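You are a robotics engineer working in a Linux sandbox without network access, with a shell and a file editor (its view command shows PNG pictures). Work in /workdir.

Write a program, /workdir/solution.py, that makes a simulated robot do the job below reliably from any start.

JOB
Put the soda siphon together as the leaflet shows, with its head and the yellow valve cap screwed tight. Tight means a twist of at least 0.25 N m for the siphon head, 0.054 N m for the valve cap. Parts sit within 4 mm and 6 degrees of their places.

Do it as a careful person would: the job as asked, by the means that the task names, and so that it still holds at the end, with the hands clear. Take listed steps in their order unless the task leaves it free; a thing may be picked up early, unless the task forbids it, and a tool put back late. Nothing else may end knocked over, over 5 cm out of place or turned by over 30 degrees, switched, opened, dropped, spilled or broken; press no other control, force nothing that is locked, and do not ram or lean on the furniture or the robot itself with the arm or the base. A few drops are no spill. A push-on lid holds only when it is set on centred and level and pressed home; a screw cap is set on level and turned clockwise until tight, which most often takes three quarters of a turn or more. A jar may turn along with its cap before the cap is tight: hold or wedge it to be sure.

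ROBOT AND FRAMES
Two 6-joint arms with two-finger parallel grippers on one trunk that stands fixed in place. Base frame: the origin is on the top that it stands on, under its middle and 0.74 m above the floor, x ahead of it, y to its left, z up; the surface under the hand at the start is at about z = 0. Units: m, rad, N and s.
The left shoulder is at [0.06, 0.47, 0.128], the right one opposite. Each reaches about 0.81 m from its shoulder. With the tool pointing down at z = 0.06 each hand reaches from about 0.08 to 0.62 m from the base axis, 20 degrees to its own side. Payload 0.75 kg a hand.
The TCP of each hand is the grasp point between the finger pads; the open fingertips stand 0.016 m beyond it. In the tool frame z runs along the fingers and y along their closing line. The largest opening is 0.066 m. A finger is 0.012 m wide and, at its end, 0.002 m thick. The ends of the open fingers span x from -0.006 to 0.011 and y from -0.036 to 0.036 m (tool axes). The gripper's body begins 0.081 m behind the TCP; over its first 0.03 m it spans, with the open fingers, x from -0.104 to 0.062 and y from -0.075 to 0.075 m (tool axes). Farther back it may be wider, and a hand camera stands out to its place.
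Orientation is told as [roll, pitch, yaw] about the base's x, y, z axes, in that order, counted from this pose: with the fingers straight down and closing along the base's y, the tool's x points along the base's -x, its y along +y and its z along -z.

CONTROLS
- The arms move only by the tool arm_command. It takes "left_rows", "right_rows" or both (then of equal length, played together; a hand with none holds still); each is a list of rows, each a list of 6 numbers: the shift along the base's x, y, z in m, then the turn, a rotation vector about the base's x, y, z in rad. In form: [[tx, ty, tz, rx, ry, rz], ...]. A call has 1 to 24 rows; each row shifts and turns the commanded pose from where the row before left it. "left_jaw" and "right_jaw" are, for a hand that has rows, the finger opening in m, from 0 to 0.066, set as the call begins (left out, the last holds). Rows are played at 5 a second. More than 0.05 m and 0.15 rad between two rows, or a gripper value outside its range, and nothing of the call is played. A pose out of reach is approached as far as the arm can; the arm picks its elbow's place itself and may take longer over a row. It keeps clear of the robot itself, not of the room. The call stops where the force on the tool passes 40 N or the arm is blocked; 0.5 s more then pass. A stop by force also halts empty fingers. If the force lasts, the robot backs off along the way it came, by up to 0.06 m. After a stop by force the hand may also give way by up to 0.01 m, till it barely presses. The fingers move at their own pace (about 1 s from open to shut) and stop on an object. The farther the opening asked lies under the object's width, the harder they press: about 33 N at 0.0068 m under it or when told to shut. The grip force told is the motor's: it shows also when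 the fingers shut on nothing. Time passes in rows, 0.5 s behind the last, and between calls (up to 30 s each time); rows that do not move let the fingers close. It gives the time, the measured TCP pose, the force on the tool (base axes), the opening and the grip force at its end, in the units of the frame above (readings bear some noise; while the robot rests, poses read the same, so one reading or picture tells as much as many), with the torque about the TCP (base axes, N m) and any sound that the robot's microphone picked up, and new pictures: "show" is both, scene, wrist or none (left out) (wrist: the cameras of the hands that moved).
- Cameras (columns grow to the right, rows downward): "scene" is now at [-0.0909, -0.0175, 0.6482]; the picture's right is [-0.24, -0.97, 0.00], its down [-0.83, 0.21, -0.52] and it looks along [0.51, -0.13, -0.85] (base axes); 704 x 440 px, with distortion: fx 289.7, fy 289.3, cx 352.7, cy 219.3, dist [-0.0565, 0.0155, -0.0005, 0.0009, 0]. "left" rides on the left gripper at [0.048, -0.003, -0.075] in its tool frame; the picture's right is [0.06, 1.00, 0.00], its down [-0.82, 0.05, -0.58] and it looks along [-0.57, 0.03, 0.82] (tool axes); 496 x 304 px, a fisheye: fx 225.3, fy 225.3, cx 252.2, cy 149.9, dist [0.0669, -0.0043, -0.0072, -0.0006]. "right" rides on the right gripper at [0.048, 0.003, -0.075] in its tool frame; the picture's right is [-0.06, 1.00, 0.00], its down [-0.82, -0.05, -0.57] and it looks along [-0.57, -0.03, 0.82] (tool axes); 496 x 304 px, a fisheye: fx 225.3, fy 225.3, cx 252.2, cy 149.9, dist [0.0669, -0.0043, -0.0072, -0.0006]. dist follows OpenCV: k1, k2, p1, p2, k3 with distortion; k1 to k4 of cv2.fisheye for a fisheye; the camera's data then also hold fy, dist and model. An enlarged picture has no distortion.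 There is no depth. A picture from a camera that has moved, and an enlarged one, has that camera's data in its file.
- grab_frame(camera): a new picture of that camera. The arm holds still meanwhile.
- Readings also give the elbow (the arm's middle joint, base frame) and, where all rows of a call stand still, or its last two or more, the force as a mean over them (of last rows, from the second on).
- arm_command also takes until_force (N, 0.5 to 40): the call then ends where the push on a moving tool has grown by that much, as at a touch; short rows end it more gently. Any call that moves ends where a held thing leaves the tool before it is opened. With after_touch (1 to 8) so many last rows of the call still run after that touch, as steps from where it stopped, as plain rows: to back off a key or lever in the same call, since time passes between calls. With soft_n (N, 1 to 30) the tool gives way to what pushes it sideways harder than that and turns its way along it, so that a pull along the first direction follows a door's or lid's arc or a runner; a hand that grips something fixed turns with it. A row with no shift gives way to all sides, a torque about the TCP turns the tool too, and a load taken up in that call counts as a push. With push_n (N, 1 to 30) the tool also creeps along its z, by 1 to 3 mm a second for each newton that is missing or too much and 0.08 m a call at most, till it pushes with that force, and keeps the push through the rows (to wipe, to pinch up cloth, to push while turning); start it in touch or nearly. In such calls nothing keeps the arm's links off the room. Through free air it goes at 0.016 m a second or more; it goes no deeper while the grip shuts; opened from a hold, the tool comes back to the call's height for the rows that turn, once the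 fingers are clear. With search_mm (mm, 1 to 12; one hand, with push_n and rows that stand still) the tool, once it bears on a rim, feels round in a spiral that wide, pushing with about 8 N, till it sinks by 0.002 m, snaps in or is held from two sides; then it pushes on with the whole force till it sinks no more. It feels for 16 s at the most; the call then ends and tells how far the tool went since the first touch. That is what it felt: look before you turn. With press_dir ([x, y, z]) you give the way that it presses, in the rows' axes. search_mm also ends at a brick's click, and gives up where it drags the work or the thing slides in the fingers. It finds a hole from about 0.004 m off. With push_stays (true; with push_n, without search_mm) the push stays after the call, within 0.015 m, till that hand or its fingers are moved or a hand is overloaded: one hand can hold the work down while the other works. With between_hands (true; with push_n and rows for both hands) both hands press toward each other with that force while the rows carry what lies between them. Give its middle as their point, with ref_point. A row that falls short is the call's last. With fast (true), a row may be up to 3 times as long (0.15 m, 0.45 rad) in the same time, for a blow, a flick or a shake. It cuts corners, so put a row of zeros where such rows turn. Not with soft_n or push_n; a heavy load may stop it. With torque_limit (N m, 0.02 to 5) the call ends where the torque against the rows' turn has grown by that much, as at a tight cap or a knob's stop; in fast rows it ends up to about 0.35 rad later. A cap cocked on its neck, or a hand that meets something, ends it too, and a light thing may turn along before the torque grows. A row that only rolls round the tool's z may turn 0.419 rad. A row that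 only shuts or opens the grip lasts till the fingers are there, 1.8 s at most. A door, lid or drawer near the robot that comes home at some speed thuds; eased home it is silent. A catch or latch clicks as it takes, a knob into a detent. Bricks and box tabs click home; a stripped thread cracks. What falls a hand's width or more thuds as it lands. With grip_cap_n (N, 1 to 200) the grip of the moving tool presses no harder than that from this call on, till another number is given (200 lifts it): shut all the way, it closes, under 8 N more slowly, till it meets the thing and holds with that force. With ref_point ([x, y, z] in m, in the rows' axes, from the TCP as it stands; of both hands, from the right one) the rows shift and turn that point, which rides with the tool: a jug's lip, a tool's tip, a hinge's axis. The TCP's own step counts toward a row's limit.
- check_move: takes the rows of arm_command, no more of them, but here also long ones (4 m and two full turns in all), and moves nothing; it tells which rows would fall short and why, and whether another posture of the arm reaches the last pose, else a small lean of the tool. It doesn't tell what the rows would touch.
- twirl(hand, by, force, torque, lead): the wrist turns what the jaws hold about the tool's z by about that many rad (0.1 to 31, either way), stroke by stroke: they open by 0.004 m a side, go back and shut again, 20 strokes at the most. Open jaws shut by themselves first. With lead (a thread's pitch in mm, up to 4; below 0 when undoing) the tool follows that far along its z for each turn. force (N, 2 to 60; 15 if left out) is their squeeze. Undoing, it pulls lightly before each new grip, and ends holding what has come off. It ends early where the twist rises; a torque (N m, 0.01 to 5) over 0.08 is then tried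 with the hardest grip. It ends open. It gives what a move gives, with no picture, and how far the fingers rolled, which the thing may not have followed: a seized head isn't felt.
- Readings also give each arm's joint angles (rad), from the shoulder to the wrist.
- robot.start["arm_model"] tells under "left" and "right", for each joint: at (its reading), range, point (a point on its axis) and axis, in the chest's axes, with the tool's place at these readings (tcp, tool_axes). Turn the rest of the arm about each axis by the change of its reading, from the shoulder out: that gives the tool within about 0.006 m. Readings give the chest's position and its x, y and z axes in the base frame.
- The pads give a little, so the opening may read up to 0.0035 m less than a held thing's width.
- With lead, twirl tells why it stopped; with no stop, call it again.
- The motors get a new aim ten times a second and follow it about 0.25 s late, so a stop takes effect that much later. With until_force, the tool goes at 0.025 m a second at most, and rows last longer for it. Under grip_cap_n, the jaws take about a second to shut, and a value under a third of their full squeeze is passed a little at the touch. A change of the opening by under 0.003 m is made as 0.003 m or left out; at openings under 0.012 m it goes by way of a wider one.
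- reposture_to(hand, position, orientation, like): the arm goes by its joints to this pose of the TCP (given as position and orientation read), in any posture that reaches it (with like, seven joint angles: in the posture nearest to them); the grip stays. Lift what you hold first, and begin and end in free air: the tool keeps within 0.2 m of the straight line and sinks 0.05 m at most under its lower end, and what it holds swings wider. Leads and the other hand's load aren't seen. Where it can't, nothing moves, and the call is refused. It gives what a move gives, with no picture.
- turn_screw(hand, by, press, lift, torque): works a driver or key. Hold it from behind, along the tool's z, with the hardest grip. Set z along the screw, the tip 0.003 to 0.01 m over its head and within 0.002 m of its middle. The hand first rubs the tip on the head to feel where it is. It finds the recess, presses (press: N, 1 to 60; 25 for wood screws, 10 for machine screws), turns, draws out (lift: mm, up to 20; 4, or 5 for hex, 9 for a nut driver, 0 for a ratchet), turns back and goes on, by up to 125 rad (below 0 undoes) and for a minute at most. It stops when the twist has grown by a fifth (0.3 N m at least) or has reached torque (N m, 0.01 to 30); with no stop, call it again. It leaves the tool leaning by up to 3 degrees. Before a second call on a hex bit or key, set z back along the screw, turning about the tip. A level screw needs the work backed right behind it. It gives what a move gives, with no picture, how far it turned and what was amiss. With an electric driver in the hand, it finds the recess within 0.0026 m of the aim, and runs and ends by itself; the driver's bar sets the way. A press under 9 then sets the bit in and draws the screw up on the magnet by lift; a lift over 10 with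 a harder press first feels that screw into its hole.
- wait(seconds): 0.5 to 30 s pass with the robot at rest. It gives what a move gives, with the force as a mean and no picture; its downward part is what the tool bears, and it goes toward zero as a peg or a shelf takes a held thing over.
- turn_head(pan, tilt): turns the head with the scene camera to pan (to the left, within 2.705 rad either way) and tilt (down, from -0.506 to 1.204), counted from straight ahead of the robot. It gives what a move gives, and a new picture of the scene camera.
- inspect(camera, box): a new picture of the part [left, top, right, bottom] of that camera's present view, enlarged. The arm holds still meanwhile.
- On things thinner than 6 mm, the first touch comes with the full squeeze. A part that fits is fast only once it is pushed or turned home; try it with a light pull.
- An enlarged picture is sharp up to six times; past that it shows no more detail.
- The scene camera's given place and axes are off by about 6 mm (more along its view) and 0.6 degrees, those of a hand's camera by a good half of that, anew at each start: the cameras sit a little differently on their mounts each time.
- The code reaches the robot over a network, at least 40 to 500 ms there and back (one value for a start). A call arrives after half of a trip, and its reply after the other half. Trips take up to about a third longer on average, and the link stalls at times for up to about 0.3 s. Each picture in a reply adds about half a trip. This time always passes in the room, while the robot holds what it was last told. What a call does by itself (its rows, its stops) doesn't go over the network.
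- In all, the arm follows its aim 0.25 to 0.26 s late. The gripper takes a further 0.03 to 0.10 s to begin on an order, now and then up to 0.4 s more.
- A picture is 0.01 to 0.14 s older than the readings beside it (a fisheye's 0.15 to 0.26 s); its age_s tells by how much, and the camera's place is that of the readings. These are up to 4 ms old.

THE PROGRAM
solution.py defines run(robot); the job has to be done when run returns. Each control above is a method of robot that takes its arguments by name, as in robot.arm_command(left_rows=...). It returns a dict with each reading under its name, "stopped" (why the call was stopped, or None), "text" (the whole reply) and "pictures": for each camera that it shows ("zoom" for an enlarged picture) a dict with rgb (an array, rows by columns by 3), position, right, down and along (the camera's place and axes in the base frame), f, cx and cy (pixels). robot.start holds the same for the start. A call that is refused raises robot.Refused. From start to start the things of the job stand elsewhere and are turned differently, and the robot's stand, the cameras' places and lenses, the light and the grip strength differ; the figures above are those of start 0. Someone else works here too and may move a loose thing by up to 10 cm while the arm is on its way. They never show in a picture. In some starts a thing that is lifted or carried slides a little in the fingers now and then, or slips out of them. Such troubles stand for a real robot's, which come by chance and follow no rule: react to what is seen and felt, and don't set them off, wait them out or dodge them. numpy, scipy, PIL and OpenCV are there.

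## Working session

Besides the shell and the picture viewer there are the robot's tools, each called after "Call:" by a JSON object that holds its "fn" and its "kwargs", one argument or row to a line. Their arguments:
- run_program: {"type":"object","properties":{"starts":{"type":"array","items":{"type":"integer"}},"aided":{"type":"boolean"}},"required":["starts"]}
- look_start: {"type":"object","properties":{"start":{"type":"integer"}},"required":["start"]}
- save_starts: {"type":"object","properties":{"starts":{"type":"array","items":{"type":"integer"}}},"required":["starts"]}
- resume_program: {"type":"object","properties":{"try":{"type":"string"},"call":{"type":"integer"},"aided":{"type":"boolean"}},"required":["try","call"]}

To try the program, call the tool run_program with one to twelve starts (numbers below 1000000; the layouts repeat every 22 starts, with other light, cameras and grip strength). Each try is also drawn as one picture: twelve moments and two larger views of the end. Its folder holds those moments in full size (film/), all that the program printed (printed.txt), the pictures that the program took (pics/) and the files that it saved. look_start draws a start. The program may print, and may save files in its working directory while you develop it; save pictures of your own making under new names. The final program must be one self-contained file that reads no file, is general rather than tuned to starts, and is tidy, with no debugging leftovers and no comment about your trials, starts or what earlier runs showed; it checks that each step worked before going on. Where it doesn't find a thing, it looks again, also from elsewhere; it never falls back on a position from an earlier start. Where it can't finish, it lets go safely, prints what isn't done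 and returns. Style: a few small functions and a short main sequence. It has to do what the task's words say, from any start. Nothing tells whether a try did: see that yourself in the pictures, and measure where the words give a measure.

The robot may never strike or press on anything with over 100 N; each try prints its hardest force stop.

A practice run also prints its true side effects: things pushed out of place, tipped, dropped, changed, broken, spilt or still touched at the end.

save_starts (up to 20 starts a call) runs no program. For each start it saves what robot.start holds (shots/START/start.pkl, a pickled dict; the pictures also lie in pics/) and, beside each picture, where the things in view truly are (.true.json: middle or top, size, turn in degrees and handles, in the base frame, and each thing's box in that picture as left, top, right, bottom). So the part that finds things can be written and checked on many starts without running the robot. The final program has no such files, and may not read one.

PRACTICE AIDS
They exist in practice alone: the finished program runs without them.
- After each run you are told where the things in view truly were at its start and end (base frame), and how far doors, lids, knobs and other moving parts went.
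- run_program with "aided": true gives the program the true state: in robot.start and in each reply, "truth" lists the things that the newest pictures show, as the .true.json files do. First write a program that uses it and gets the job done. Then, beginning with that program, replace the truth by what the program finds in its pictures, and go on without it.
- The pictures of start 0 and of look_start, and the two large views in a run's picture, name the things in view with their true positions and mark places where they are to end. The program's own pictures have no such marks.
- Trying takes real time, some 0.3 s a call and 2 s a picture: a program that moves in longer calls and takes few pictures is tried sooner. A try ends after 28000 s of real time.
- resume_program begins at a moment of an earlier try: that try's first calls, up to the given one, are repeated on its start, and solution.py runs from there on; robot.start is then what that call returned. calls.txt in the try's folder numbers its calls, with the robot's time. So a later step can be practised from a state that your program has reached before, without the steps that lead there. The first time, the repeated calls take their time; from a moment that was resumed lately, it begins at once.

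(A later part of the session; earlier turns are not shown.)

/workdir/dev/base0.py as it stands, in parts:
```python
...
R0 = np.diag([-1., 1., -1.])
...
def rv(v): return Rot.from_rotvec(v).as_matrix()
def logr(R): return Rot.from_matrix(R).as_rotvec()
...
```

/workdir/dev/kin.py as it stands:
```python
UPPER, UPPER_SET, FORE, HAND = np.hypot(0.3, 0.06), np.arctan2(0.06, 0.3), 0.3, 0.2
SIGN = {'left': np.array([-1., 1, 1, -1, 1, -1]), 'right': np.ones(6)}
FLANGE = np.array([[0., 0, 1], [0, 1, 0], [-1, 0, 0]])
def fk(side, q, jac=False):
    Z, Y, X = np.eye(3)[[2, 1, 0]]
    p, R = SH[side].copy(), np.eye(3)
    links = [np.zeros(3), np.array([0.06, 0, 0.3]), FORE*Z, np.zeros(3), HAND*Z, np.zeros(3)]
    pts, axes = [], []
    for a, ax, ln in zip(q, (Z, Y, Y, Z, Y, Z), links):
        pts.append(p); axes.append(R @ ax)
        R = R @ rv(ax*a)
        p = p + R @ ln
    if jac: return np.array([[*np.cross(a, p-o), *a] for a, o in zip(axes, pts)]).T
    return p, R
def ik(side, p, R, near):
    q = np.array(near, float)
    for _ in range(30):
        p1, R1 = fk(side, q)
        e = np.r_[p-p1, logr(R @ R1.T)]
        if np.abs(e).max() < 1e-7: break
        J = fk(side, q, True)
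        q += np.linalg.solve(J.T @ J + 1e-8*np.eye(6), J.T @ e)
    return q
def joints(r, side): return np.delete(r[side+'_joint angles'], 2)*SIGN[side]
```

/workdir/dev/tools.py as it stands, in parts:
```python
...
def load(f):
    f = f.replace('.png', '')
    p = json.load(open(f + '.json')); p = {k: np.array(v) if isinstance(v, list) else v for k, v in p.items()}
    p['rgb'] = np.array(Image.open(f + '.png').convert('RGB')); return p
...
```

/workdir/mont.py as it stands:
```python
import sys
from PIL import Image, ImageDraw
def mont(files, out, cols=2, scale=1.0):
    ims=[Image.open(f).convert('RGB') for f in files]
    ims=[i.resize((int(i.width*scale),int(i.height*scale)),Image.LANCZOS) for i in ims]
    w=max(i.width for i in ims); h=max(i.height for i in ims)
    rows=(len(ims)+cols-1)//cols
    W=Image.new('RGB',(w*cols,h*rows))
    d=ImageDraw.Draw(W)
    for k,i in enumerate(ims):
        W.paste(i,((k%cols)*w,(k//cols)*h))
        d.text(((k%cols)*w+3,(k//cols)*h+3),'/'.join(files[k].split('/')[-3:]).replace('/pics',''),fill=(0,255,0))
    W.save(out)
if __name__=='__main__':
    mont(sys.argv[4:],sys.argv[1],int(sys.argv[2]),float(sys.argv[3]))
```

Call:
{"fn": "run_program", "kwargs": {
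  "starts": [0,1,2,4,5,6,7,8,9,10,11,12],
  "aided": true
}}

```text
start 0: the program ran to its end; ended at 80 s after 50 calls; force stops 0; side effects: none; picture: runs/006_start0/film.png
truly, at the start (base frame, m): siphon bottle middle [0.185, -0.083, 0.111], turned -69.0 degrees; neck sleeve middle [0.155, 0.218, 0.034], turned -103.0 degrees; sealing ring middle [0.139, 0.149, 0.035], turned -103.0 degrees; riser tube middle [0.123, 0.081, 0.108], turned -103.0 degrees; siphon head middle [0.176, -0.263, 0.036], turned -95.0 degrees; valve cap middle [0.053, -0.272, 0.009], turned -116.0 degrees; leaflet middle [0.414, -0.355, 0.133], turned -83.0 degrees
truly, at the end (base frame, m): siphon bottle middle [0.185, -0.083, 0.111], turned -69.0 degrees; neck sleeve middle [0.155, 0.218, 0.034], turned -103.0 degrees; sealing ring middle [0.139, 0.149, 0.035], turned -103.0 degrees; riser tube middle [0.123, 0.081, 0.108], turned -103.0 degrees; siphon head middle [0.176, -0.263, 0.036], turned -95.0 degrees; valve cap middle [0.053, -0.272, 0.009], turned -116.0 degrees; drying block middle [0.139, 0.149, 0.017], turned -103.0 degrees; leaflet middle [0.414, -0.355, 0.133], turned -83.0 degrees
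left [-0.09 -0.42  1.84 -0.01  1.81 -0.09] half [5.  7.5 8.  3.  4.5 2.5] mid [-4.8 -7.9  6.7  0.1 -6.6 -9.9] rep [-3. -3. -2.  0. -4. -9.]
right [ 0.11 -0.51  1.67  0.01  2.08  0.12] half [ 0.5  9.   9.   1.   5.  -1. ] mid [10.2 -2.5  7.4 -3.4 -9.9 13.3] rep [ 5.  3.  5. -4. -1.  7.]
left [-1.   -0.79  2.06  0.    1.06 -0.  ] half [1.  5.5 5.5 1.  7.5 1. ] mid [11.9 -8.5  4.5 -7.  -7.9  7. ] rep [ 11.  -2.  -2. -11.   4.   9.]
left [-1.35  0.24  1.15 -0.    0.95  0.  ] half [ 0.5 16.   7.   8.   3.5 -5. ] mid [ -2.  -24.9   7.3  -0.  -10.3  -6. ] rep [-5.  0. -2.  9. -2. -9.]
left [-1.35  0.18  0.98 -0.    0.88  0.  ] half [-0.5 18.5 10.5  6.5  1.  -3.5] mid [  1.  -31.5  20.   -1.5 -18.   -2.5] rep [-1. -2. -2. -1. -3.  2.]
right [ 1.33  0.12  1.14 -0.    1.88  1.33] half [ 2.  12.5  6.5  2.   6.5  0.5] mid [ -7.8 -17.2   7.2   8.  -10.9  -2.3] rep [-2. -4. -3.  0.  0. -3.]

start 1: the program ran to its end; ended at 78 s after 50 calls; force stops 0; side effects: none; picture: runs/006_start1/film.png
truly, at the start (base frame, m): siphon bottle middle [0.185, -0.062, 0.111], turned -73.0 degrees; neck sleeve middle [0.275, 0.202, 0.034], turned -108.0 degrees; sealing ring middle [0.253, 0.136, 0.035], turned -108.0 degrees; riser tube middle [0.231, 0.069, 0.108], turned -108.0 degrees; siphon head middle [0.033, -0.127, 0.036], turned -62.0 degrees; valve cap middle [0.144, -0.235, 0.009], turned -66.0 degrees; drying block middle [0.253, 0.136, 0.017], turned -108.0 degrees; leaflet middle [0.374, -0.405, 0.133], turned -70.0 degrees
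truly, at the end (base frame, m): siphon bottle middle [0.185, -0.062, 0.111], turned -73.0 degrees; neck sleeve middle [0.275, 0.202, 0.034], turned -108.0 degrees; sealing ring middle [0.253, 0.136, 0.035], turned -108.0 degrees; riser tube middle [0.231, 0.069, 0.108], turned -108.0 degrees; siphon head middle [0.033, -0.127, 0.036], turned -62.0 degrees; valve cap middle [0.144, -0.235, 0.009], turned -66.0 degrees; drying block middle [0.253, 0.136, 0.017], turned -108.0 degrees; leaflet middle [0.374, -0.405, 0.133], turned -70.0 degrees
left [-0.09 -0.42  1.84 -0.01  1.81 -0.09] half [-0.5  8.   5.   7.   2.5 -1.5] mid [-17.3  -8.4  27.7   6.1 -27.6 -20.9] rep [ -4.  -5.  -6.   0.  -4. -10.]
right [ 0.11 -0.51  1.67  0.01  2.08  0.12] half [ 3.5 10.  10.5  3.5  6.5  2. ] mid [ 19.2  -8.5  22.9  -3.9 -20.4  16.3] rep [ 5. -2. -4.  2.  9.  6.]
left [-1.   -0.79  2.06  0.    1.06 -0.  ] half [-7.5  5.5  4.5 14.5  3.5 -9. ] mid [-16.6  -4.5  24.5  23.5 -28.9 -28. ] rep [-4. -5. -4. 11.  0. -5.]
left [-1.34  0.16  1.26  0.    0.92 -0.  ] half [ 0.5 19.5  9.  10.5  3.  -4. ] mid [ -0.5 -19.4  15.3   9.5 -22.8  -9. ] rep [ 2.  1.  8.  0. -2.  5.]
left [-1.34  0.1   1.09 -0.    0.85  0.  ] half [ 3.  14.  -5.   4.  13.5  0.5] mid [ -3.  -25.1  25.2  13.  -26.  -16.5] rep [ 2.  1.  0. -9.  2.  4.]
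right [ 1.33  0.12  1.14 -0.    1.88  1.33] half [ 2.  13.   5.5  3.5  3.5  0.5] mid [ -3.8 -19.7  17.2   4.5 -16.9  -0.3] rep [-2. -7. -5.  0.  0. -1.]

start 2: the program ran to its end; ended at 76 s after 50 calls; force stops 0; side effects: none; picture: runs/006_start2/film.png
truly, at the start (base frame, m): siphon bottle middle [0.155, -0.049, 0.111], turned -59.0 degrees; neck sleeve middle [0.254, 0.256, 0.034], turned -123.0 degrees; sealing ring middle [0.216, 0.197, 0.035], turned -123.0 degrees; riser tube middle [0.178, 0.138, 0.108], turned -123.0 degrees; siphon head middle [0.152, -0.272, 0.036], turned -101.0 degrees; valve cap middle [0.121, -0.339, 0.009], turned -64.0 degrees; leaflet middle [0.404, -0.397, 0.133], turned -111.0 degrees; drying block middle [0.216, 0.197, 0.017], turned -123.0 degrees
truly, at the end (base frame, m): siphon bottle middle [0.155, -0.049, 0.111], turned -59.0 degrees; neck sleeve middle [0.254, 0.256, 0.034], turned -123.0 degrees; sealing ring middle [0.216, 0.197, 0.035], turned -123.0 degrees; riser tube middle [0.178, 0.138, 0.108], turned -123.0 degrees; siphon head middle [0.152, -0.272, 0.036], turned -101.0 degrees; valve cap middle [0.121, -0.339, 0.009], turned -64.0 degrees; drying block middle [0.216, 0.197, 0.017], turned -123.0 degrees; leaflet middle [0.404, -0.397, 0.133], turned -111.0 degrees
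left [-0.09 -0.42  1.84 -0.01  1.81 -0.09] half [1.  9.  6.5 5.  4.5 0.5] mid [-2.8 -2.4 -3.8 -1.9 -3.6 -8.9] rep [ 4.  0.  4.  2. -5.  2.]
right [ 0.11 -0.51  1.67  0.01  2.08  0.12] half [2.  6.5 7.  1.5 2.  1. ] mid [  8.7  -7.   17.4  -4.9 -13.9   6.3] rep [ 0.  2. -2.  0.  0.  0.]
left [-1.   -0.79  2.06 -0.    1.06  0.  ] half [-4.   9.   7.5  7.   4.5 -4. ] mid [  9.9  -8.    4.5  -8.  -10.9   7. ] rep [-14.  -1.   4.   7.  -1. -12.]
left [-1.39  0.09  1.35  0.    0.9  -0.  ] half [ 2.  14.   9.   2.5 -2.5 -0.5] mid [ -1.8 -19.1   2.7   3.5  -8.5  -5.5] rep [ -6.  -2.   0.   8.  -5. -12.]
left [-1.39  0.03  1.18 -0.    0.83  0.  ] half [ 1.5 17.   6.   4.5  8.   3. ] mid [  4.7 -25.4  11.6  -5.5 -12.6   0. ] rep [-1.  2.  3.  7. 10.  2.]
right [1.33 0.12 1.14 0.   1.88 1.33] half [ 3.5 13.5  2.5  0.5  5.5 -1. ] mid [ -2.3 -14.2   9.2   2.5  -7.9   2.2] rep [ -4.  -7. -18.  -2.   7.  -6.]

start 4: the program ran to its end; ended at 79 s after 50 calls; force stops 0; side effects: none; picture: runs/006_start4/film.png
truly, at the start (base frame, m): siphon bottle middle [0.141, -0.037, 0.111], turned -110.0 degrees; neck sleeve middle [0.162, 0.261, 0.034], turned -73.0 degrees; sealing ring middle [0.182, 0.194, 0.035], turned -73.0 degrees; riser tube middle [0.203, 0.127, 0.108], turned -73.0 degrees; siphon head middle [0.123, -0.144, 0.036], turned -84.0 degrees; valve cap middle [0.017, -0.304, 0.009], turned -53.0 degrees; drying block middle [0.182, 0.194, 0.017], turned -73.0 degrees; leaflet middle [0.414, -0.347, 0.133], turned -71.0 degrees
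truly, at the end (base frame, m): siphon bottle middle [0.141, -0.037, 0.111], turned -110.0 degrees; neck sleeve middle [0.162, 0.261, 0.034], turned -73.0 degrees; sealing ring middle [0.182, 0.194, 0.035], turned -73.0 degrees; riser tube middle [0.203, 0.127, 0.108], turned -73.0 degrees; siphon head middle [0.123, -0.144, 0.036], turned -84.0 degrees; valve cap middle [0.017, -0.304, 0.009], turned -53.0 degrees; drying block middle [0.182, 0.194, 0.017], turned -73.0 degrees; leaflet middle [0.414, -0.347, 0.133], turned -71.0 degrees
left [-0.09 -0.42  1.84 -0.01  1.81 -0.09] half [ 0.  11.   6.   5.5  5.  -0.5] mid [-17.8  -4.4  20.7   7.6 -24.1 -18.9] rep [-4.  2.  2.  3. -5. -5.]
right [ 0.11 -0.51  1.67  0.01  2.08  0.12] half [-1.5 10.   8.   2.   7.5 -2.5] mid [ 21.2 -13.5  23.4  -5.4 -19.4  18.8] rep [ 0. -1.  0.  4.  2.  2.]
left [-1.   -0.79  2.06  0.    1.06 -0.  ] half [ 0.  12.5  8.   5.5  3.  -4. ] mid [-12.1  -1.5  19.   21.5 -26.4 -21. ] rep [-6.  3.  2.  7. -1. -9.]
left [-1.41  0.04  1.41 -0.    0.89  0.  ] half [ 3.  18.5 12.   3.5 -0.5  0. ] mid [ -2.4 -15.3  15.7   9.5 -26.8  -8. ] rep [  3.   2.   7. -11.  -9.  12.]
left [-1.41 -0.02  1.24 -0.    0.82  0.  ] half [ 0.  17.   4.5  9.   9.  -6. ] mid [ -1.4 -22.5  23.4  11.  -24.7 -14. ] rep [ 3. -2. -2. -7. -2.  5.]
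right [1.33 0.12 1.14 0.   1.88 1.33] half [ 2.  17.5 10.   3.   4.  -0.5] mid [ -0.8 -13.2  10.7  -2.  -13.4  -1.3] rep [ 1.  0.  2. -5. -3.  0.]

start 5: the program ran to its end; ended at 97 s after 50 calls; force stops 0; side effects: none; picture: runs/006_start5/film.png
truly, at the start (base frame, m): siphon bottle middle [0.198, -0.095, 0.111], turned -124.0 degrees; neck sleeve middle [0.135, 0.242, 0.034], turned -94.0 degrees; sealing ring middle [0.13, 0.172, 0.035], turned -94.0 degrees; riser tube middle [0.126, 0.102, 0.108], turned -94.0 degrees; siphon head middle [0.027, -0.153, 0.036], turned -83.0 degrees; valve cap middle [0.185, -0.261, 0.009], turned -126.0 degrees; leaflet middle [0.41, -0.347, 0.133], turned -86.0 degrees; drying block middle [0.13, 0.172, 0.017], turned -94.0 degrees
truly, at the end (base frame, m): siphon bottle middle [0.198, -0.095, 0.111], turned -124.0 degrees; neck sleeve middle [0.135, 0.242, 0.034], turned -94.0 degrees; sealing ring middle [0.13, 0.172, 0.035], turned -94.0 degrees; riser tube middle [0.126, 0.102, 0.108], turned -94.0 degrees; siphon head middle [0.027, -0.153, 0.036], turned -83.0 degrees; valve cap middle [0.185, -0.261, 0.009], turned -126.0 degrees; drying block middle [0.13, 0.172, 0.017], turned -94.0 degrees; leaflet middle [0.41, -0.347, 0.133], turned -86.0 degrees
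left [-0.09 -0.42  1.84 -0.01  1.81 -0.09] half [ 5.5 13.5  9.   3.5  1.   5. ] mid [-26.3 -20.9  11.7   7.6   3.9 -27.4] rep [ 2.  4.  3. -4. -4. -3.]
right [ 0.11 -0.51  1.67  0.01  2.08  0.12] half [-0.5  9.   7.5  4.   3.  -2.5] mid [ 11.2  -7.5  15.9  -7.4 -14.9   9.8] rep [ 0.  4.  4.  2. -2. -2.]
left [-1.   -0.79  2.06 -0.    1.06  0.  ] half [15.   8.   3.5 -3.  -0.5 11. ] mid [ -91.1   -4.    -2.5   90.    -3.9 -109. ] rep [ 2. -2. -2. -5. -1.  0.]
left [-1.33  0.3   1.06  0.    0.98 -0.  ] half [ 2.  17.5  3.5  6.5  5.5 -0.5] mid [-19.2  -8.9 -27.3  33.5   8.3 -36.5] rep [ 2.  0.  0. -5.  4.  6.]
left [-1.33  0.25  0.88 -0.    0.91  0.  ] half [ 2.  15.  -1.5  5.5  6.5  1. ] mid [-23.2  -9.7 -25.6  44.5   7.9 -44. ] rep [-5. -3. -3. 10.  0. -9.]
right [1.33 0.12 1.14 0.   1.88 1.33] half [ 3.  14.   4.5  3.   3.   0.5] mid [ -2.8 -18.7  16.2   5.  -14.4  -0.3] rep [-1.  0. -4.  3. -1.  2.]

start 6: the program ran to its end; ended at 96 s after 50 calls; force stops 0; side effects: none; picture: runs/006_start6/film.png
truly, at the start (base frame, m): siphon bottle middle [0.178, -0.054, 0.111], turned -76.0 degrees; neck sleeve middle [0.145, 0.258, 0.034], turned -60.0 degrees; sealing ring middle [0.181, 0.198, 0.035], turned -60.0 degrees; riser tube middle [0.216, 0.138, 0.108], turned -60.0 degrees; siphon head middle [0.147, -0.192, 0.036], turned -67.0 degrees; valve cap middle [0.051, -0.318, 0.009], turned -54.0 degrees; leaflet middle [0.405, -0.352, 0.133], turned -87.0 degrees; drying block middle [0.181, 0.198, 0.017], turned -60.0 degrees
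truly, at the end (base frame, m): siphon bottle middle [0.178, -0.054, 0.111], turned -76.0 degrees; neck sleeve middle [0.145, 0.258, 0.034], turned -60.0 degrees; sealing ring middle [0.181, 0.198, 0.035], turned -60.0 degrees; riser tube middle [0.216, 0.138, 0.108], turned -60.0 degrees; siphon head middle [0.147, -0.192, 0.036], turned -67.0 degrees; valve cap middle [0.051, -0.318, 0.009], turned -54.0 degrees; drying block middle [0.181, 0.198, 0.017], turned -60.0 degrees; leaflet middle [0.405, -0.352, 0.133], turned -87.0 degrees
left [-0.09 -0.42  1.84 -0.01  1.81 -0.09] half [4.5 6.5 3.5 5.5 5.5 1. ] mid [-38.3 -20.9  13.2  14.6  -0.6 -34.4] rep [-7. -3. -6.  2.  5. -9.]
right [ 0.11 -0.51  1.67  0.01  2.08  0.12] half [ 4.5  9.   9.  -2.5  7.5  1. ] mid [ 13.2  -7.5  19.4  -2.9 -19.4  13.3] rep [ 0.  9.  9. -2. -3.  2.]
left [-1.   -0.79  2.06 -0.    1.06  0.  ] half [ 4.   5.5  6.  10.   3.5 -3. ] mid [ -99.1   -4.5   -0.   101.    -7.9 -123. ] rep [-19.   0.  -4.  16.   8. -22.]
left [-1.35  0.12  1.31  0.    0.91 -0.  ] half [ 3.  13.5  5.5  7.   4.   1. ] mid [-24.3  -3.6 -24.2  48.    6.4 -49. ] rep [ 0.  4.  5.  2. -3.  5.]
left [-1.35  0.06  1.14 -0.    0.84  0.  ] half [ 3.  12.5  6.5 12.5  5.5 -2.5] mid [-26.3  -8.5 -17.6  58.5   1.2 -55.5] rep [ 0. -2. -2.  0.  3.  5.]
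right [ 1.33  0.12  1.14 -0.    1.88  1.33] half [-0.5 11.5  5.5  4.5  6.5 -0.5] mid [ -1.3 -18.2  13.2   1.5 -17.9   0.7] rep [ 0. -6. -5. -4.  7. -1.]

start 7: the program ran to its end; ended at 80 s after 50 calls; force stops 0; side effects: none; picture: runs/006_start7/film.png
truly, at the start (base frame, m): siphon bottle middle [0.121, -0.024, 0.111], turned -115.0 degrees; neck sleeve middle [0.026, 0.245, 0.034], turned -99.0 degrees; sealing ring middle [0.015, 0.176, 0.035], turned -99.0 degrees; riser tube middle [0.004, 0.107, 0.108], turned -99.0 degrees; siphon head middle [0.076, -0.207, 0.036], turned -100.0 degrees; valve cap middle [0.086, -0.272, 0.009], turned -117.0 degrees; leaflet middle [0.395, -0.38, 0.133], turned -76.0 degrees
truly, at the end (base frame, m): siphon bottle middle [0.121, -0.024, 0.111], turned -115.0 degrees; neck sleeve middle [0.026, 0.245, 0.034], turned -99.0 degrees; sealing ring middle [0.015, 0.176, 0.035], turned -99.0 degrees; riser tube middle [0.004, 0.107, 0.108], turned -99.0 degrees; siphon head middle [0.076, -0.207, 0.036], turned -100.0 degrees; valve cap middle [0.086, -0.272, 0.009], turned -117.0 degrees; drying block middle [0.015, 0.176, 0.017], turned -99.0 degrees; leaflet middle [0.395, -0.38, 0.133], turned -76.0 degrees
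left [-0.09 -0.42  1.84 -0.01  1.81 -0.09] half [ 0.5  9.  11.   0.5 -0.5 -3. ] mid [  4.7  -6.4   9.7  -4.4 -15.6   1.6] rep [ 0. -6.  2. -5. -7. -3.]
right [ 0.11 -0.51  1.67  0.01  2.08  0.12] half [ 6.5 11.5  4.5  1.5  8.   4.5] mid [  6.2 -10.   21.9  -4.9 -18.9   2.8] rep [-10.   2.  -4.   2.   4. -14.]
left [-1.   -0.79  2.06 -0.    1.06  0.  ] half [ 0.5  7.5 13.5  5.   2.  -1. ] mid [ 14.4  -8.5   8.5 -14.  -13.4  14. ] rep [ -3.   0.  13.   7. -10.  -2.]
left [-1.45 -0.01  1.48 -0.    0.88 -0.  ] half [-1.5 16.5  7.   5.5  7.  -5.5] mid [ -0.4 -24.   18.9   2.5 -21.8  -3.5] rep [ -4.  -6. -21.   3.  21.  -7.]
left [-1.45 -0.08  1.31 -0.    0.81  0.  ] half [ 4.5 13.   3.  -1.   9.   2.5] mid [ -1.4 -21.3  13.3  -0.  -17.4  -3.5] rep [ -4.  -4. -10.   5.  12.  -6.]
right [ 1.33  0.12  1.14 -0.    1.88  1.33] half [ 4.  15.   5.   3.   5.  -0.5] mid [  1.2 -21.7  19.7   2.  -19.4   3.7] rep [ 5. -2. -1. -1.  4.  2.]

start 8: the program ran to its end; ended at 78 s after 50 calls; force stops 0; side effects: none; picture: runs/006_start8/film.png
truly, at the start (base frame, m): siphon bottle middle [0.122, -0.07, 0.111], turned -63.0 degrees; neck sleeve middle [0.183, 0.194, 0.034], turned -113.0 degrees; sealing ring middle [0.156, 0.13, 0.035], turned -113.0 degrees; riser tube middle [0.128, 0.066, 0.108], turned -113.0 degrees; siphon head middle [0.031, -0.217, 0.036], turned -61.0 degrees; valve cap middle [-0.013, -0.309, 0.009], turned -82.0 degrees; leaflet middle [0.322, -0.354, 0.133], turned -85.0 degrees
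truly, at the end (base frame, m): siphon bottle middle [0.122, -0.07, 0.111], turned -63.0 degrees; neck sleeve middle [0.183, 0.194, 0.034], turned -113.0 degrees; sealing ring middle [0.156, 0.13, 0.035], turned -113.0 degrees; riser tube middle [0.128, 0.066, 0.108], turned -113.0 degrees; siphon head middle [0.031, -0.217, 0.036], turned -61.0 degrees; valve cap middle [-0.013, -0.309, 0.009], turned -82.0 degrees; drying block middle [0.156, 0.13, 0.017], turned -113.0 degrees; leaflet middle [0.322, -0.354, 0.133], turned -85.0 degrees
left [-0.09 -0.42  1.84 -0.01  1.81 -0.09] half [ 2.  11.5  9.   5.   2.   1.5] mid [ 3.2 -6.9  2.7 -1.9 -6.1 -2.9] rep [ 2.  2.  0.  0. -2.  0.]
right [ 0.11 -0.51  1.67  0.01  2.08  0.12] half [-0.5  9.5 11.   3.   3.5 -2. ] mid [ 6.2 -5.   5.4  3.6 -7.4  6.3] rep [ 6.  0.  5.  0. -2.  9.]
left [-1.   -0.79  2.06  0.    1.06 -0.  ] half [ 5.5  9.   6.5 -1.5  5.5  6. ] mid [ 9.4 -8.   3.5 -9.5 -5.9  7. ] rep [  9.  -3.  -2. -10.   1.  12.]
left [-1.46  0.15  1.27 -0.    0.92  0.  ] half [ 4.  18.5  6.5  2.   5.5  4.5] mid [  1.5 -25.2   6.5  -4.   -8.2  -1.5] rep [ 0.  2.  0. -1.  3.  2.]
left [-1.46  0.09  1.11 -0.    0.85  0.  ] half [ 2.  20.5 10.   8.   3.  -1.5] mid [  3.5 -27.   10.2  -7.  -10.1   2.5] rep [ 2.  2. -2.  0. -2.  0.]
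right [1.33 0.12 1.14 0.   1.88 1.33] half [ 4.5 17.5  6.   2.   5.5  0. ] mid [ -6.3 -24.2  12.7   8.  -11.9  -5.8] rep [ 2.  1.  0.  0. -3. -2.]

start 9: the program ran to its end; ended at 77 s after 50 calls; force stops 0; side effects: none; picture: runs/006_start9/film.png
truly, at the start (base frame, m): siphon bottle middle [0.165, -0.108, 0.111], turned -108.0 degrees; neck sleeve middle [0.248, 0.162, 0.034], turned -102.0 degrees; sealing ring middle [0.233, 0.093, 0.035], turned -102.0 degrees; riser tube middle [0.218, 0.025, 0.108], turned -102.0 degrees; siphon head middle [0.138, -0.254, 0.036], turned -87.0 degrees; valve cap middle [0.073, -0.32, 0.009], turned -97.0 degrees; leaflet middle [0.389, -0.307, 0.133], turned -91.0 degrees
truly, at the end (base frame, m): siphon bottle middle [0.165, -0.108, 0.111], turned -108.0 degrees; neck sleeve middle [0.248, 0.162, 0.034], turned -102.0 degrees; sealing ring middle [0.233, 0.093, 0.035], turned -102.0 degrees; riser tube middle [0.218, 0.025, 0.108], turned -102.0 degrees; siphon head middle [0.138, -0.254, 0.036], turned -87.0 degrees; valve cap middle [0.073, -0.32, 0.009], turned -97.0 degrees; drying block middle [0.233, 0.093, 0.017], turned -102.0 degrees; leaflet middle [0.389, -0.307, 0.133], turned -91.0 degrees
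left [-0.09 -0.42  1.84 -0.01  1.81 -0.09] half [ 1.5 10.5  6.5  4.   5.   0.5] mid [ -1.3  -7.9  10.2  -0.9 -11.1  -1.9] rep [ 2. -4.  0.  0. -2.  2.]
right [ 0.11 -0.51  1.67  0.01  2.08  0.12] half [ 4.5 11.5 10.   4.   5.   3. ] mid [ 4.2 -7.   9.4 -0.4 -9.9  6.3] rep [ 7.  3.  4.  2. -3.  7.]
left [-1.   -0.79  2.06 -0.    1.06  0.  ] half [-5.  11.  10.  11.5  2.  -6. ] mid [  6.9  -5.    9.   -5.5 -14.4   9. ] rep [-2.  5.  5.  3.  0. -2.]
left [-1.39  0.32  1.03 -0.    0.99  0.  ] half [ 2.  21.   7.5  3.5  4.5  3. ] mid [  0.9 -24.5   3.2   2.5  -9.1   0. ] rep [-2.  0.  2.  7.  0.  0.]
left [-1.39  0.28  0.84  0.    0.92 -0.  ] half [ 4.  26.5 16.5  2.  -1.5  4.5] mid [  0.9 -28.2  15.4  -3.  -15.1   1.5] rep [-1.  9. 10.  0. -4.  5.]
right [ 1.33  0.12  1.14 -0.    1.88  1.33] half [ 1.  15.   6.5  5.5  6.5  2. ] mid [ -2.8 -21.7   9.2   4.5  -8.9   1.2] rep [-3.  3.  5.  2. -2. -2.]

start 10: the program ran to its end; ended at 77 s after 50 calls; force stops 0; side effects: none; picture: runs/006_start10/film.png
truly, at the start (base frame, m): siphon bottle middle [0.137, -0.098, 0.111], turned -84.0 degrees; neck sleeve middle [0.142, 0.174, 0.034], turned -82.0 degrees; sealing ring middle [0.152, 0.104, 0.035], turned -82.0 degrees; riser tube middle [0.162, 0.035, 0.108], turned -82.0 degrees; siphon head middle [0.021, -0.239, 0.036], turned -62.0 degrees; valve cap middle [0.199, -0.371, 0.009], turned -101.0 degrees; leaflet middle [0.36, -0.336, 0.133], turned -79.0 degrees
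truly, at the end (base frame, m): siphon bottle middle [0.137, -0.098, 0.111], turned -84.0 degrees; neck sleeve middle [0.142, 0.174, 0.034], turned -82.0 degrees; sealing ring middle [0.152, 0.104, 0.035], turned -82.0 degrees; riser tube middle [0.162, 0.035, 0.108], turned -82.0 degrees; siphon head middle [0.021, -0.239, 0.036], turned -62.0 degrees; valve cap middle [0.199, -0.371, 0.009], turned -101.0 degrees; drying block middle [0.152, 0.104, 0.017], turned -82.0 degrees; leaflet middle [0.36, -0.336, 0.133], turned -79.0 degrees
left [-0.09 -0.42  1.84 -0.01  1.81 -0.09] half [ 3.5 10.5  9.   2.   4.5  2. ] mid [-0.3 -7.9  2.7 -0.9 -6.6 -0.4] rep [ 3.  3.  5.  0. -4.  5.]
right [ 0.11 -0.51  1.67  0.01  2.08  0.12] half [ 3.5 10.5  7.5  2.   4.   2.5] mid [ -3.8  -6.    6.9  -0.4  -8.9 -11.2] rep [-2. -2. -1. -2.  4. -2.]
left [-1.   -0.79  2.06 -0.    1.06  0.  ] half [-7.   6.5  9.   9.5  2.  -8.5] mid [ 15.9  -9.5   4.  -17.5  -6.4  18.5] rep [ -4.   3.   7.   3. -10.   0.]
left [-1.44  0.26  1.12 -0.    0.97  0.  ] half [ 2.  15.   4.   2.5  8.   4.5] mid [  2.9 -29.    6.3  -3.5 -10.7   5.5] rep [ 0.  1.  7. -4. -3.  9.]
left [-1.44  0.21  0.94  0.    0.89 -0.  ] half [ 1. 15.  1.  8.  9. -3.] mid [  3.9 -32.9  15.8  -7.  -15.4   6. ] rep [ -2. -11. -21.   7.  14.  -3.]
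right [1.33 0.12 1.14 0.   1.88 1.33] half [ 5.  15.   8.5  0.   1.   4. ] mid [ -4.8 -22.7  16.2   6.  -14.4  -5.8] rep [-1.  0.  0.  1. -3.  0.]

start 11: the program ran to its end; ended at 78 s after 50 calls; force stops 0; side effects: none; picture: runs/006_start11/film.png
truly, at the start (base frame, m): siphon bottle middle [0.194, -0.068, 0.111], turned -94.0 degrees; neck sleeve middle [0.075, 0.234, 0.034], turned -88.0 degrees; sealing ring middle [0.077, 0.164, 0.035], turned -88.0 degrees; riser tube middle [0.079, 0.095, 0.108], turned -88.0 degrees; siphon head middle [0.132, -0.255, 0.036], turned -63.0 degrees; valve cap middle [0.015, -0.207, 0.009], turned -67.0 degrees; leaflet middle [0.394, -0.335, 0.133], turned -92.0 degrees
truly, at the end (base frame, m): siphon bottle middle [0.194, -0.068, 0.111], turned -94.0 degrees; neck sleeve middle [0.075, 0.234, 0.034], turned -88.0 degrees; sealing ring middle [0.077, 0.164, 0.035], turned -88.0 degrees; riser tube middle [0.079, 0.095, 0.108], turned -88.0 degrees; siphon head middle [0.132, -0.255, 0.036], turned -63.0 degrees; valve cap middle [0.015, -0.207, 0.009], turned -67.0 degrees; drying block middle [0.077, 0.164, 0.017], turned -88.0 degrees; leaflet middle [0.394, -0.335, 0.133], turned -92.0 degrees
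left [-0.09 -0.42  1.84 -0.01  1.81 -0.09] half [ 3.  11.5  9.   1.   3.  -1.5] mid [ 0.2 -6.9  4.7 -1.9 -7.1 -1.9] rep [-5.  0. -6.  2.  0. -5.]
right [ 0.11 -0.51  1.67  0.01  2.08  0.12] half [-2.   9.   5.5  3.   4.  -1. ] mid [ 21.7  -4.5  10.9  -6.4 -10.9  20.3] rep [ 6.  1.  1.  2. -3.  8.]
left [-1.   -0.79  2.06 -0.    1.06  0.  ] half [ 3.5  4.5  6.5 -2.5  1.5  3. ] mid [ 12.4  -7.5   3.5 -15.5  -8.9  12. ] rep [  7.  -9.  -3. -12.  -5.   9.]
left [-1.33  0.19  1.22 -0.    0.93 -0.  ] half [ 4.  19.  16.   0.  -3.5  5.5] mid [  2.3 -18.2  -6.5  -6.   -2.2   0.5] rep [  2.   9.  24.  -4. -16.   7.]
left [-1.33  0.13  1.05 -0.    0.86  0.  ] half [ 0.5 14.5 -0.5  8.5 10.  -3.5] mid [  0.8 -28.2  15.6  -3.5 -14.8  -2.5] rep [  0.  -8. -24.   6.  19.  -4.]
right [1.33 0.12 1.14 0.   1.88 1.33] half [ 1.  18.   9.   3.5  3.   0. ] mid [ -2.8 -11.7   6.7   2.5  -7.4   1.2] rep [ -3.  16.  24.   0. -15.  -4.]

start 12: the program ran to its end; ended at 75 s after 50 calls; force stops 0; side effects: none; picture: runs/006_start12/film.png
truly, at the start (base frame, m): siphon bottle middle [0.15, -0.047, 0.111], turned -71.0 degrees; neck sleeve middle [0.087, 0.264, 0.034], turned -60.0 degrees; sealing ring middle [0.122, 0.204, 0.035], turned -60.0 degrees; riser tube middle [0.157, 0.143, 0.108], turned -60.0 degrees; siphon head middle [0.08, -0.24, 0.036], turned -61.0 degrees; valve cap middle [-0.03, -0.291, 0.009], turned -69.0 degrees; leaflet middle [0.381, -0.34, 0.133], turned -96.0 degrees
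truly, at the end (base frame, m): siphon bottle middle [0.15, -0.047, 0.111], turned -71.0 degrees; neck sleeve middle [0.087, 0.264, 0.034], turned -60.0 degrees; sealing ring middle [0.122, 0.204, 0.035], turned -60.0 degrees; riser tube middle [0.157, 0.143, 0.108], turned -60.0 degrees; siphon head middle [0.08, -0.24, 0.036], turned -61.0 degrees; valve cap middle [-0.03, -0.291, 0.009], turned -69.0 degrees; drying block middle [0.122, 0.204, 0.017], turned -60.0 degrees; leaflet middle [0.381, -0.34, 0.133], turned -96.0 degrees
left [-0.09 -0.42  1.84 -0.01  1.81 -0.09] half [ 2.  10.5  6.   4.5  4.5  1. ] mid [ -0.8  -5.9   8.7  -3.4 -10.6   2.6] rep [ 3.  2.  1.  2. -3.  7.]
right [ 0.11 -0.51  1.67  0.01  2.08  0.12] half [-0.5  8.   6.5  5.   5.5  0. ] mid [  6.2 -10.5  19.9  -1.4 -16.4   5.3] rep [-1. -2. -3.  6.  2. -2.]
left [-1.   -0.79  2.06 -0.    1.06  0.  ] half [-1.5  6.   4.   8.   6.5 -5. ] mid [ 14.4  -4.    8.  -14.  -13.9  13. ] rep [ 2.  1.  2.  2.  0. -4.]
left [-1.4   0.08  1.36  0.    0.9  -0.  ] half [ 2.  16.5 10.   0.   2.   5.5] mid [ -1.4 -19.7   5.7  -1.   -9.9  -0.5] rep [-7.  1.  2.  8.  0. -8.]
left [-1.4   0.02  1.2   0.    0.83 -0.  ] half [ 2.  15.   4.5  6.5  7.   0.5] mid [  2.6 -25.8  16.   -8.5 -16.1   2.5] rep [ 0. -2. -6.  0. 12.  2.]
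right [ 1.33  0.12  1.14 -0.    1.88  1.33] half [ 3.  12.5  3.5  2.   5.   1.5] mid [ -2.8 -24.2  22.2   4.  -19.4  -1.3] rep [ 4. -7. -9.  0.  6.  0.]
```

```bash
cd /workdir; cat > dev/an3.py <<'EOF'
import sys
exec(open('dev/base0.py').read()); exec(open('dev/kin.py').read())
np.set_printoptions(precision=1, suppress=True, linewidth=200)
run,st,side=sys.argv[1:4]
s=pickle.load(open(f'shots/{st}/start.pkl','rb'))
log=pickle.load(open(f'runs/{run}_start{st}/log.pkl','rb'))
cp=np.array(s[side+'_position']); cR=R0
for n,k,r in log:
    if side+'_rows' not in k: continue
    rows=np.array(k[side+'_rows'])
    for row in rows: cp=cp+row[:3]; cR=rv(row[3:])@cR
    R=Rot.from_euler('xyz',r[side+'_orientation']).as_matrix()@R0
    wrist=(np.array(r[side+'_position'])-0.2*R[:,2])-(cp-0.2*cR[:,2])
    extra = [l[:110] for l in r['text'].split('\n') if not l.startswith(('left_', 'right_', 'chest', 'head pan', 'time')) and 'allow a turn' not in l]
    print(len(rows),rows[:,:3].sum(0)*1e3,'err',(r[side+'_position']-cp)*1e3,np.degrees(logr(R@cR.T)),r['time'],extra)
EOF
python3 dev/an3.py 006 5 left;echo; python3 dev/an3.py 006 11 left | tail -12
```

```text
2 [-30.    0.   22.9] err [ 11.3  -3.5 -19. ] [ 1.4  0.6 -0.1] 1.2 ['left hand out of reach, approached as far as the arm can: row 2 (row 2: joint 5 at its end (1 is at the should']
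14 [ 14.1 399.   10. ] err [10.1  1.2 -2.1] [-0.6  0.7 -0.1] 5.0 []
2 [  0.   0. -60.] err [5.5 3.2 1.2] [-0.6  0.1  0.2] 6.3 []
4 [26.  19.4  2.3] err [ 1.9  2.4 -0.9] [-0.8  0.3  0.2] 8.2 []
6 [-53.2 -35.9  -4.5] err [ 9.4  4.4 -1.4] [-0.5  0.5  0.2] 10.3 []
6 [53.2 35.9  4.5] err [ 1.5  2.7 -1. ] [-0.7  0.2 -0.1] 12.4 []
4 [-26.  -19.4  -2.3] err [ 8.6  5.3 -2.3] [-0.5  0.6  0.1] 14.1 []
5 [0. 0. 0.] err [ 8.1  5.3 -2.6] [-0.5  0.7  0.1] 16.1 []
5 [0. 0. 0.] err [ 7.7  4.5 -2.5] [-0.7  0.7 -0. ] 19.0 []
5 [0. 0. 0.] err [ 7.4  4.4 -2.5] [-0.8  0.8  0.1] 21.9 []
5 [0. 0. 0.] err [ 7.   4.7 -2.2] [-0.7  0.7  0.1] 24.9 []
12 [ -70. -200.   60.] err [ 7.4  3.  -1.9] [ 0.4  0.9 -0.6] 53.0 []
4 [29.1 -3.9 15.7] err [ 3.4  6.  -2.8] [-0.2  0.9 -0.7] 54.7 []
6 [-57.8   9.8 -31.3] err [ 9.   2.3 -1.4] [-0.1  0.6 -0.5] 56.9 []
6 [57.8 -9.8 31.3] err [ 4.2  5.7 -2.7] [-0.1  0.7 -0.8] 59.1 []
4 [-29.1   3.9 -15.7] err [ 7.6  1.9 -1. ] [ 0.3  0.4 -0.5] 60.9 []
12 [  -2. -345.   -9.] err [ 7.2  6.9 -6.9] [ 0.5  0.7 -0.1] 64.2 []
4 [41.5 -9.3 -0. ] err [ 3.5  5.2 -7.5] [ 0.7  1.  -1. ] 66.0 []
7 [-82.2  22.    0.1] err [  8.3  -3.2 -22.7] [ 1.9  0.6 -0.4] 68.3 []
7 [ 82.2 -22.   -0.1] err [ 2.7  5.2 -7.3] [ 0.8  0.9 -0.9] 70.7 []
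4 [-41.5   9.3   0. ] err [  8.8  -2.8 -25.9] [ 2.1  0.7 -0.5] 72.4 []
5 [  0.  -0. 120.] err [  7.   -7.7 -30.7] [ 3.   1.2 -0.8] 74.3 []
4 [40.4 -7.4  2.3] err [ 3.3  2.8 -7.6] [ 0.9  0.6 -0.8] 76.0 []
7 [-80.4  18.1  -4.6] err [  9.8  -6.9 -23.5] [ 2.   0.3 -0.6] 78.5 []
7 [ 80.4 -18.1   4.6] err [ 4.4  2.7 -7.3] [ 0.8  0.7 -1. ] 80.8 []
4 [-40.4   7.4  -2.3] err [ 10.5  -7.6 -23.4] [ 2.1  0.4 -0.6] 82.5 []
12 [  2. 345. -81.] err [ 8.1 -0.5 -1.2] [-0.2  0.5 -0.8] 85.8 []

4 [-29.1   3.9 -15.7] err [ 1.5 -2.1 -0.5] [0.7 0.1 0. ] 46.8 []
11 [  -6. -318.   -9.] err [ 3.2  4.1 -8.1] [1.  0.3 0.3] 49.6 []
4 [ 40.1 -10.3   1.4] err [-2.4 -0.  -5.5] [ 1.1  0.3 -0.2] 51.0 []
7 [-79.5  23.7  -2.8] err [  3.1  -6.1 -15.9] [ 1.9 -0.2 -0. ] 53.0 []
7 [ 79.5 -23.7   2.8] err [-3.1  1.6 -9.1] [ 1.1  0.3 -0.1] 55.1 []
4 [-40.1  10.3  -1.4] err [  4.1  -8.  -19.7] [ 2.1  0.2 -0. ] 56.5 []
5 [ -0.  -0. 120.] err [  3.3 -10.  -27.1] [3.1 0.6 0.2] 58.1 []
4 [39.  -8.3  3.9] err [ 0.1 -0.8 -6.9] [ 1.   0.2 -0.1] 59.5 []
7 [-77.6  19.8  -7.9] err [  3.8 -11.2 -17.2] [ 1.9 -0.2  0.3] 61.5 []
7 [ 77.6 -19.8   7.9] err [-0.  -1.7 -5.1] [ 1.2  0.4 -0.1] 63.5 []
4 [-39.    8.3  -3.9] err [  5.6 -10.  -17.9] [ 2.1 -0.2  0.1] 65.0 []
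11 [  6. 318. -81.] err [ 1.1 -4.3 -1.3] [ 0.3 -0.  -0.1] 67.8 []
```

```bash
cd /workdir
ls runs/006_start0/pics/*.png | tr '\n' ' '; python3 mont.py v/a.png 3 1 $(ls runs/006_start0/pics/*zoom.png) runs/006_start4/pics/*zoom.png
```

```text
runs/006_start0/pics/000_left.png runs/006_start0/pics/000_right.png runs/006_start0/pics/000_scene.png runs/006_start0/pics/010_zoom.png runs/006_start0/pics/013_zoom.png runs/006_start0/pics/015_zoom.png runs/006_start0/pics/028_zoom.png runs/006_start0/pics/030_zoom.png runs/006_start0/pics/032_zoom.png runs/006_start0/pics/035_scene.png 
```

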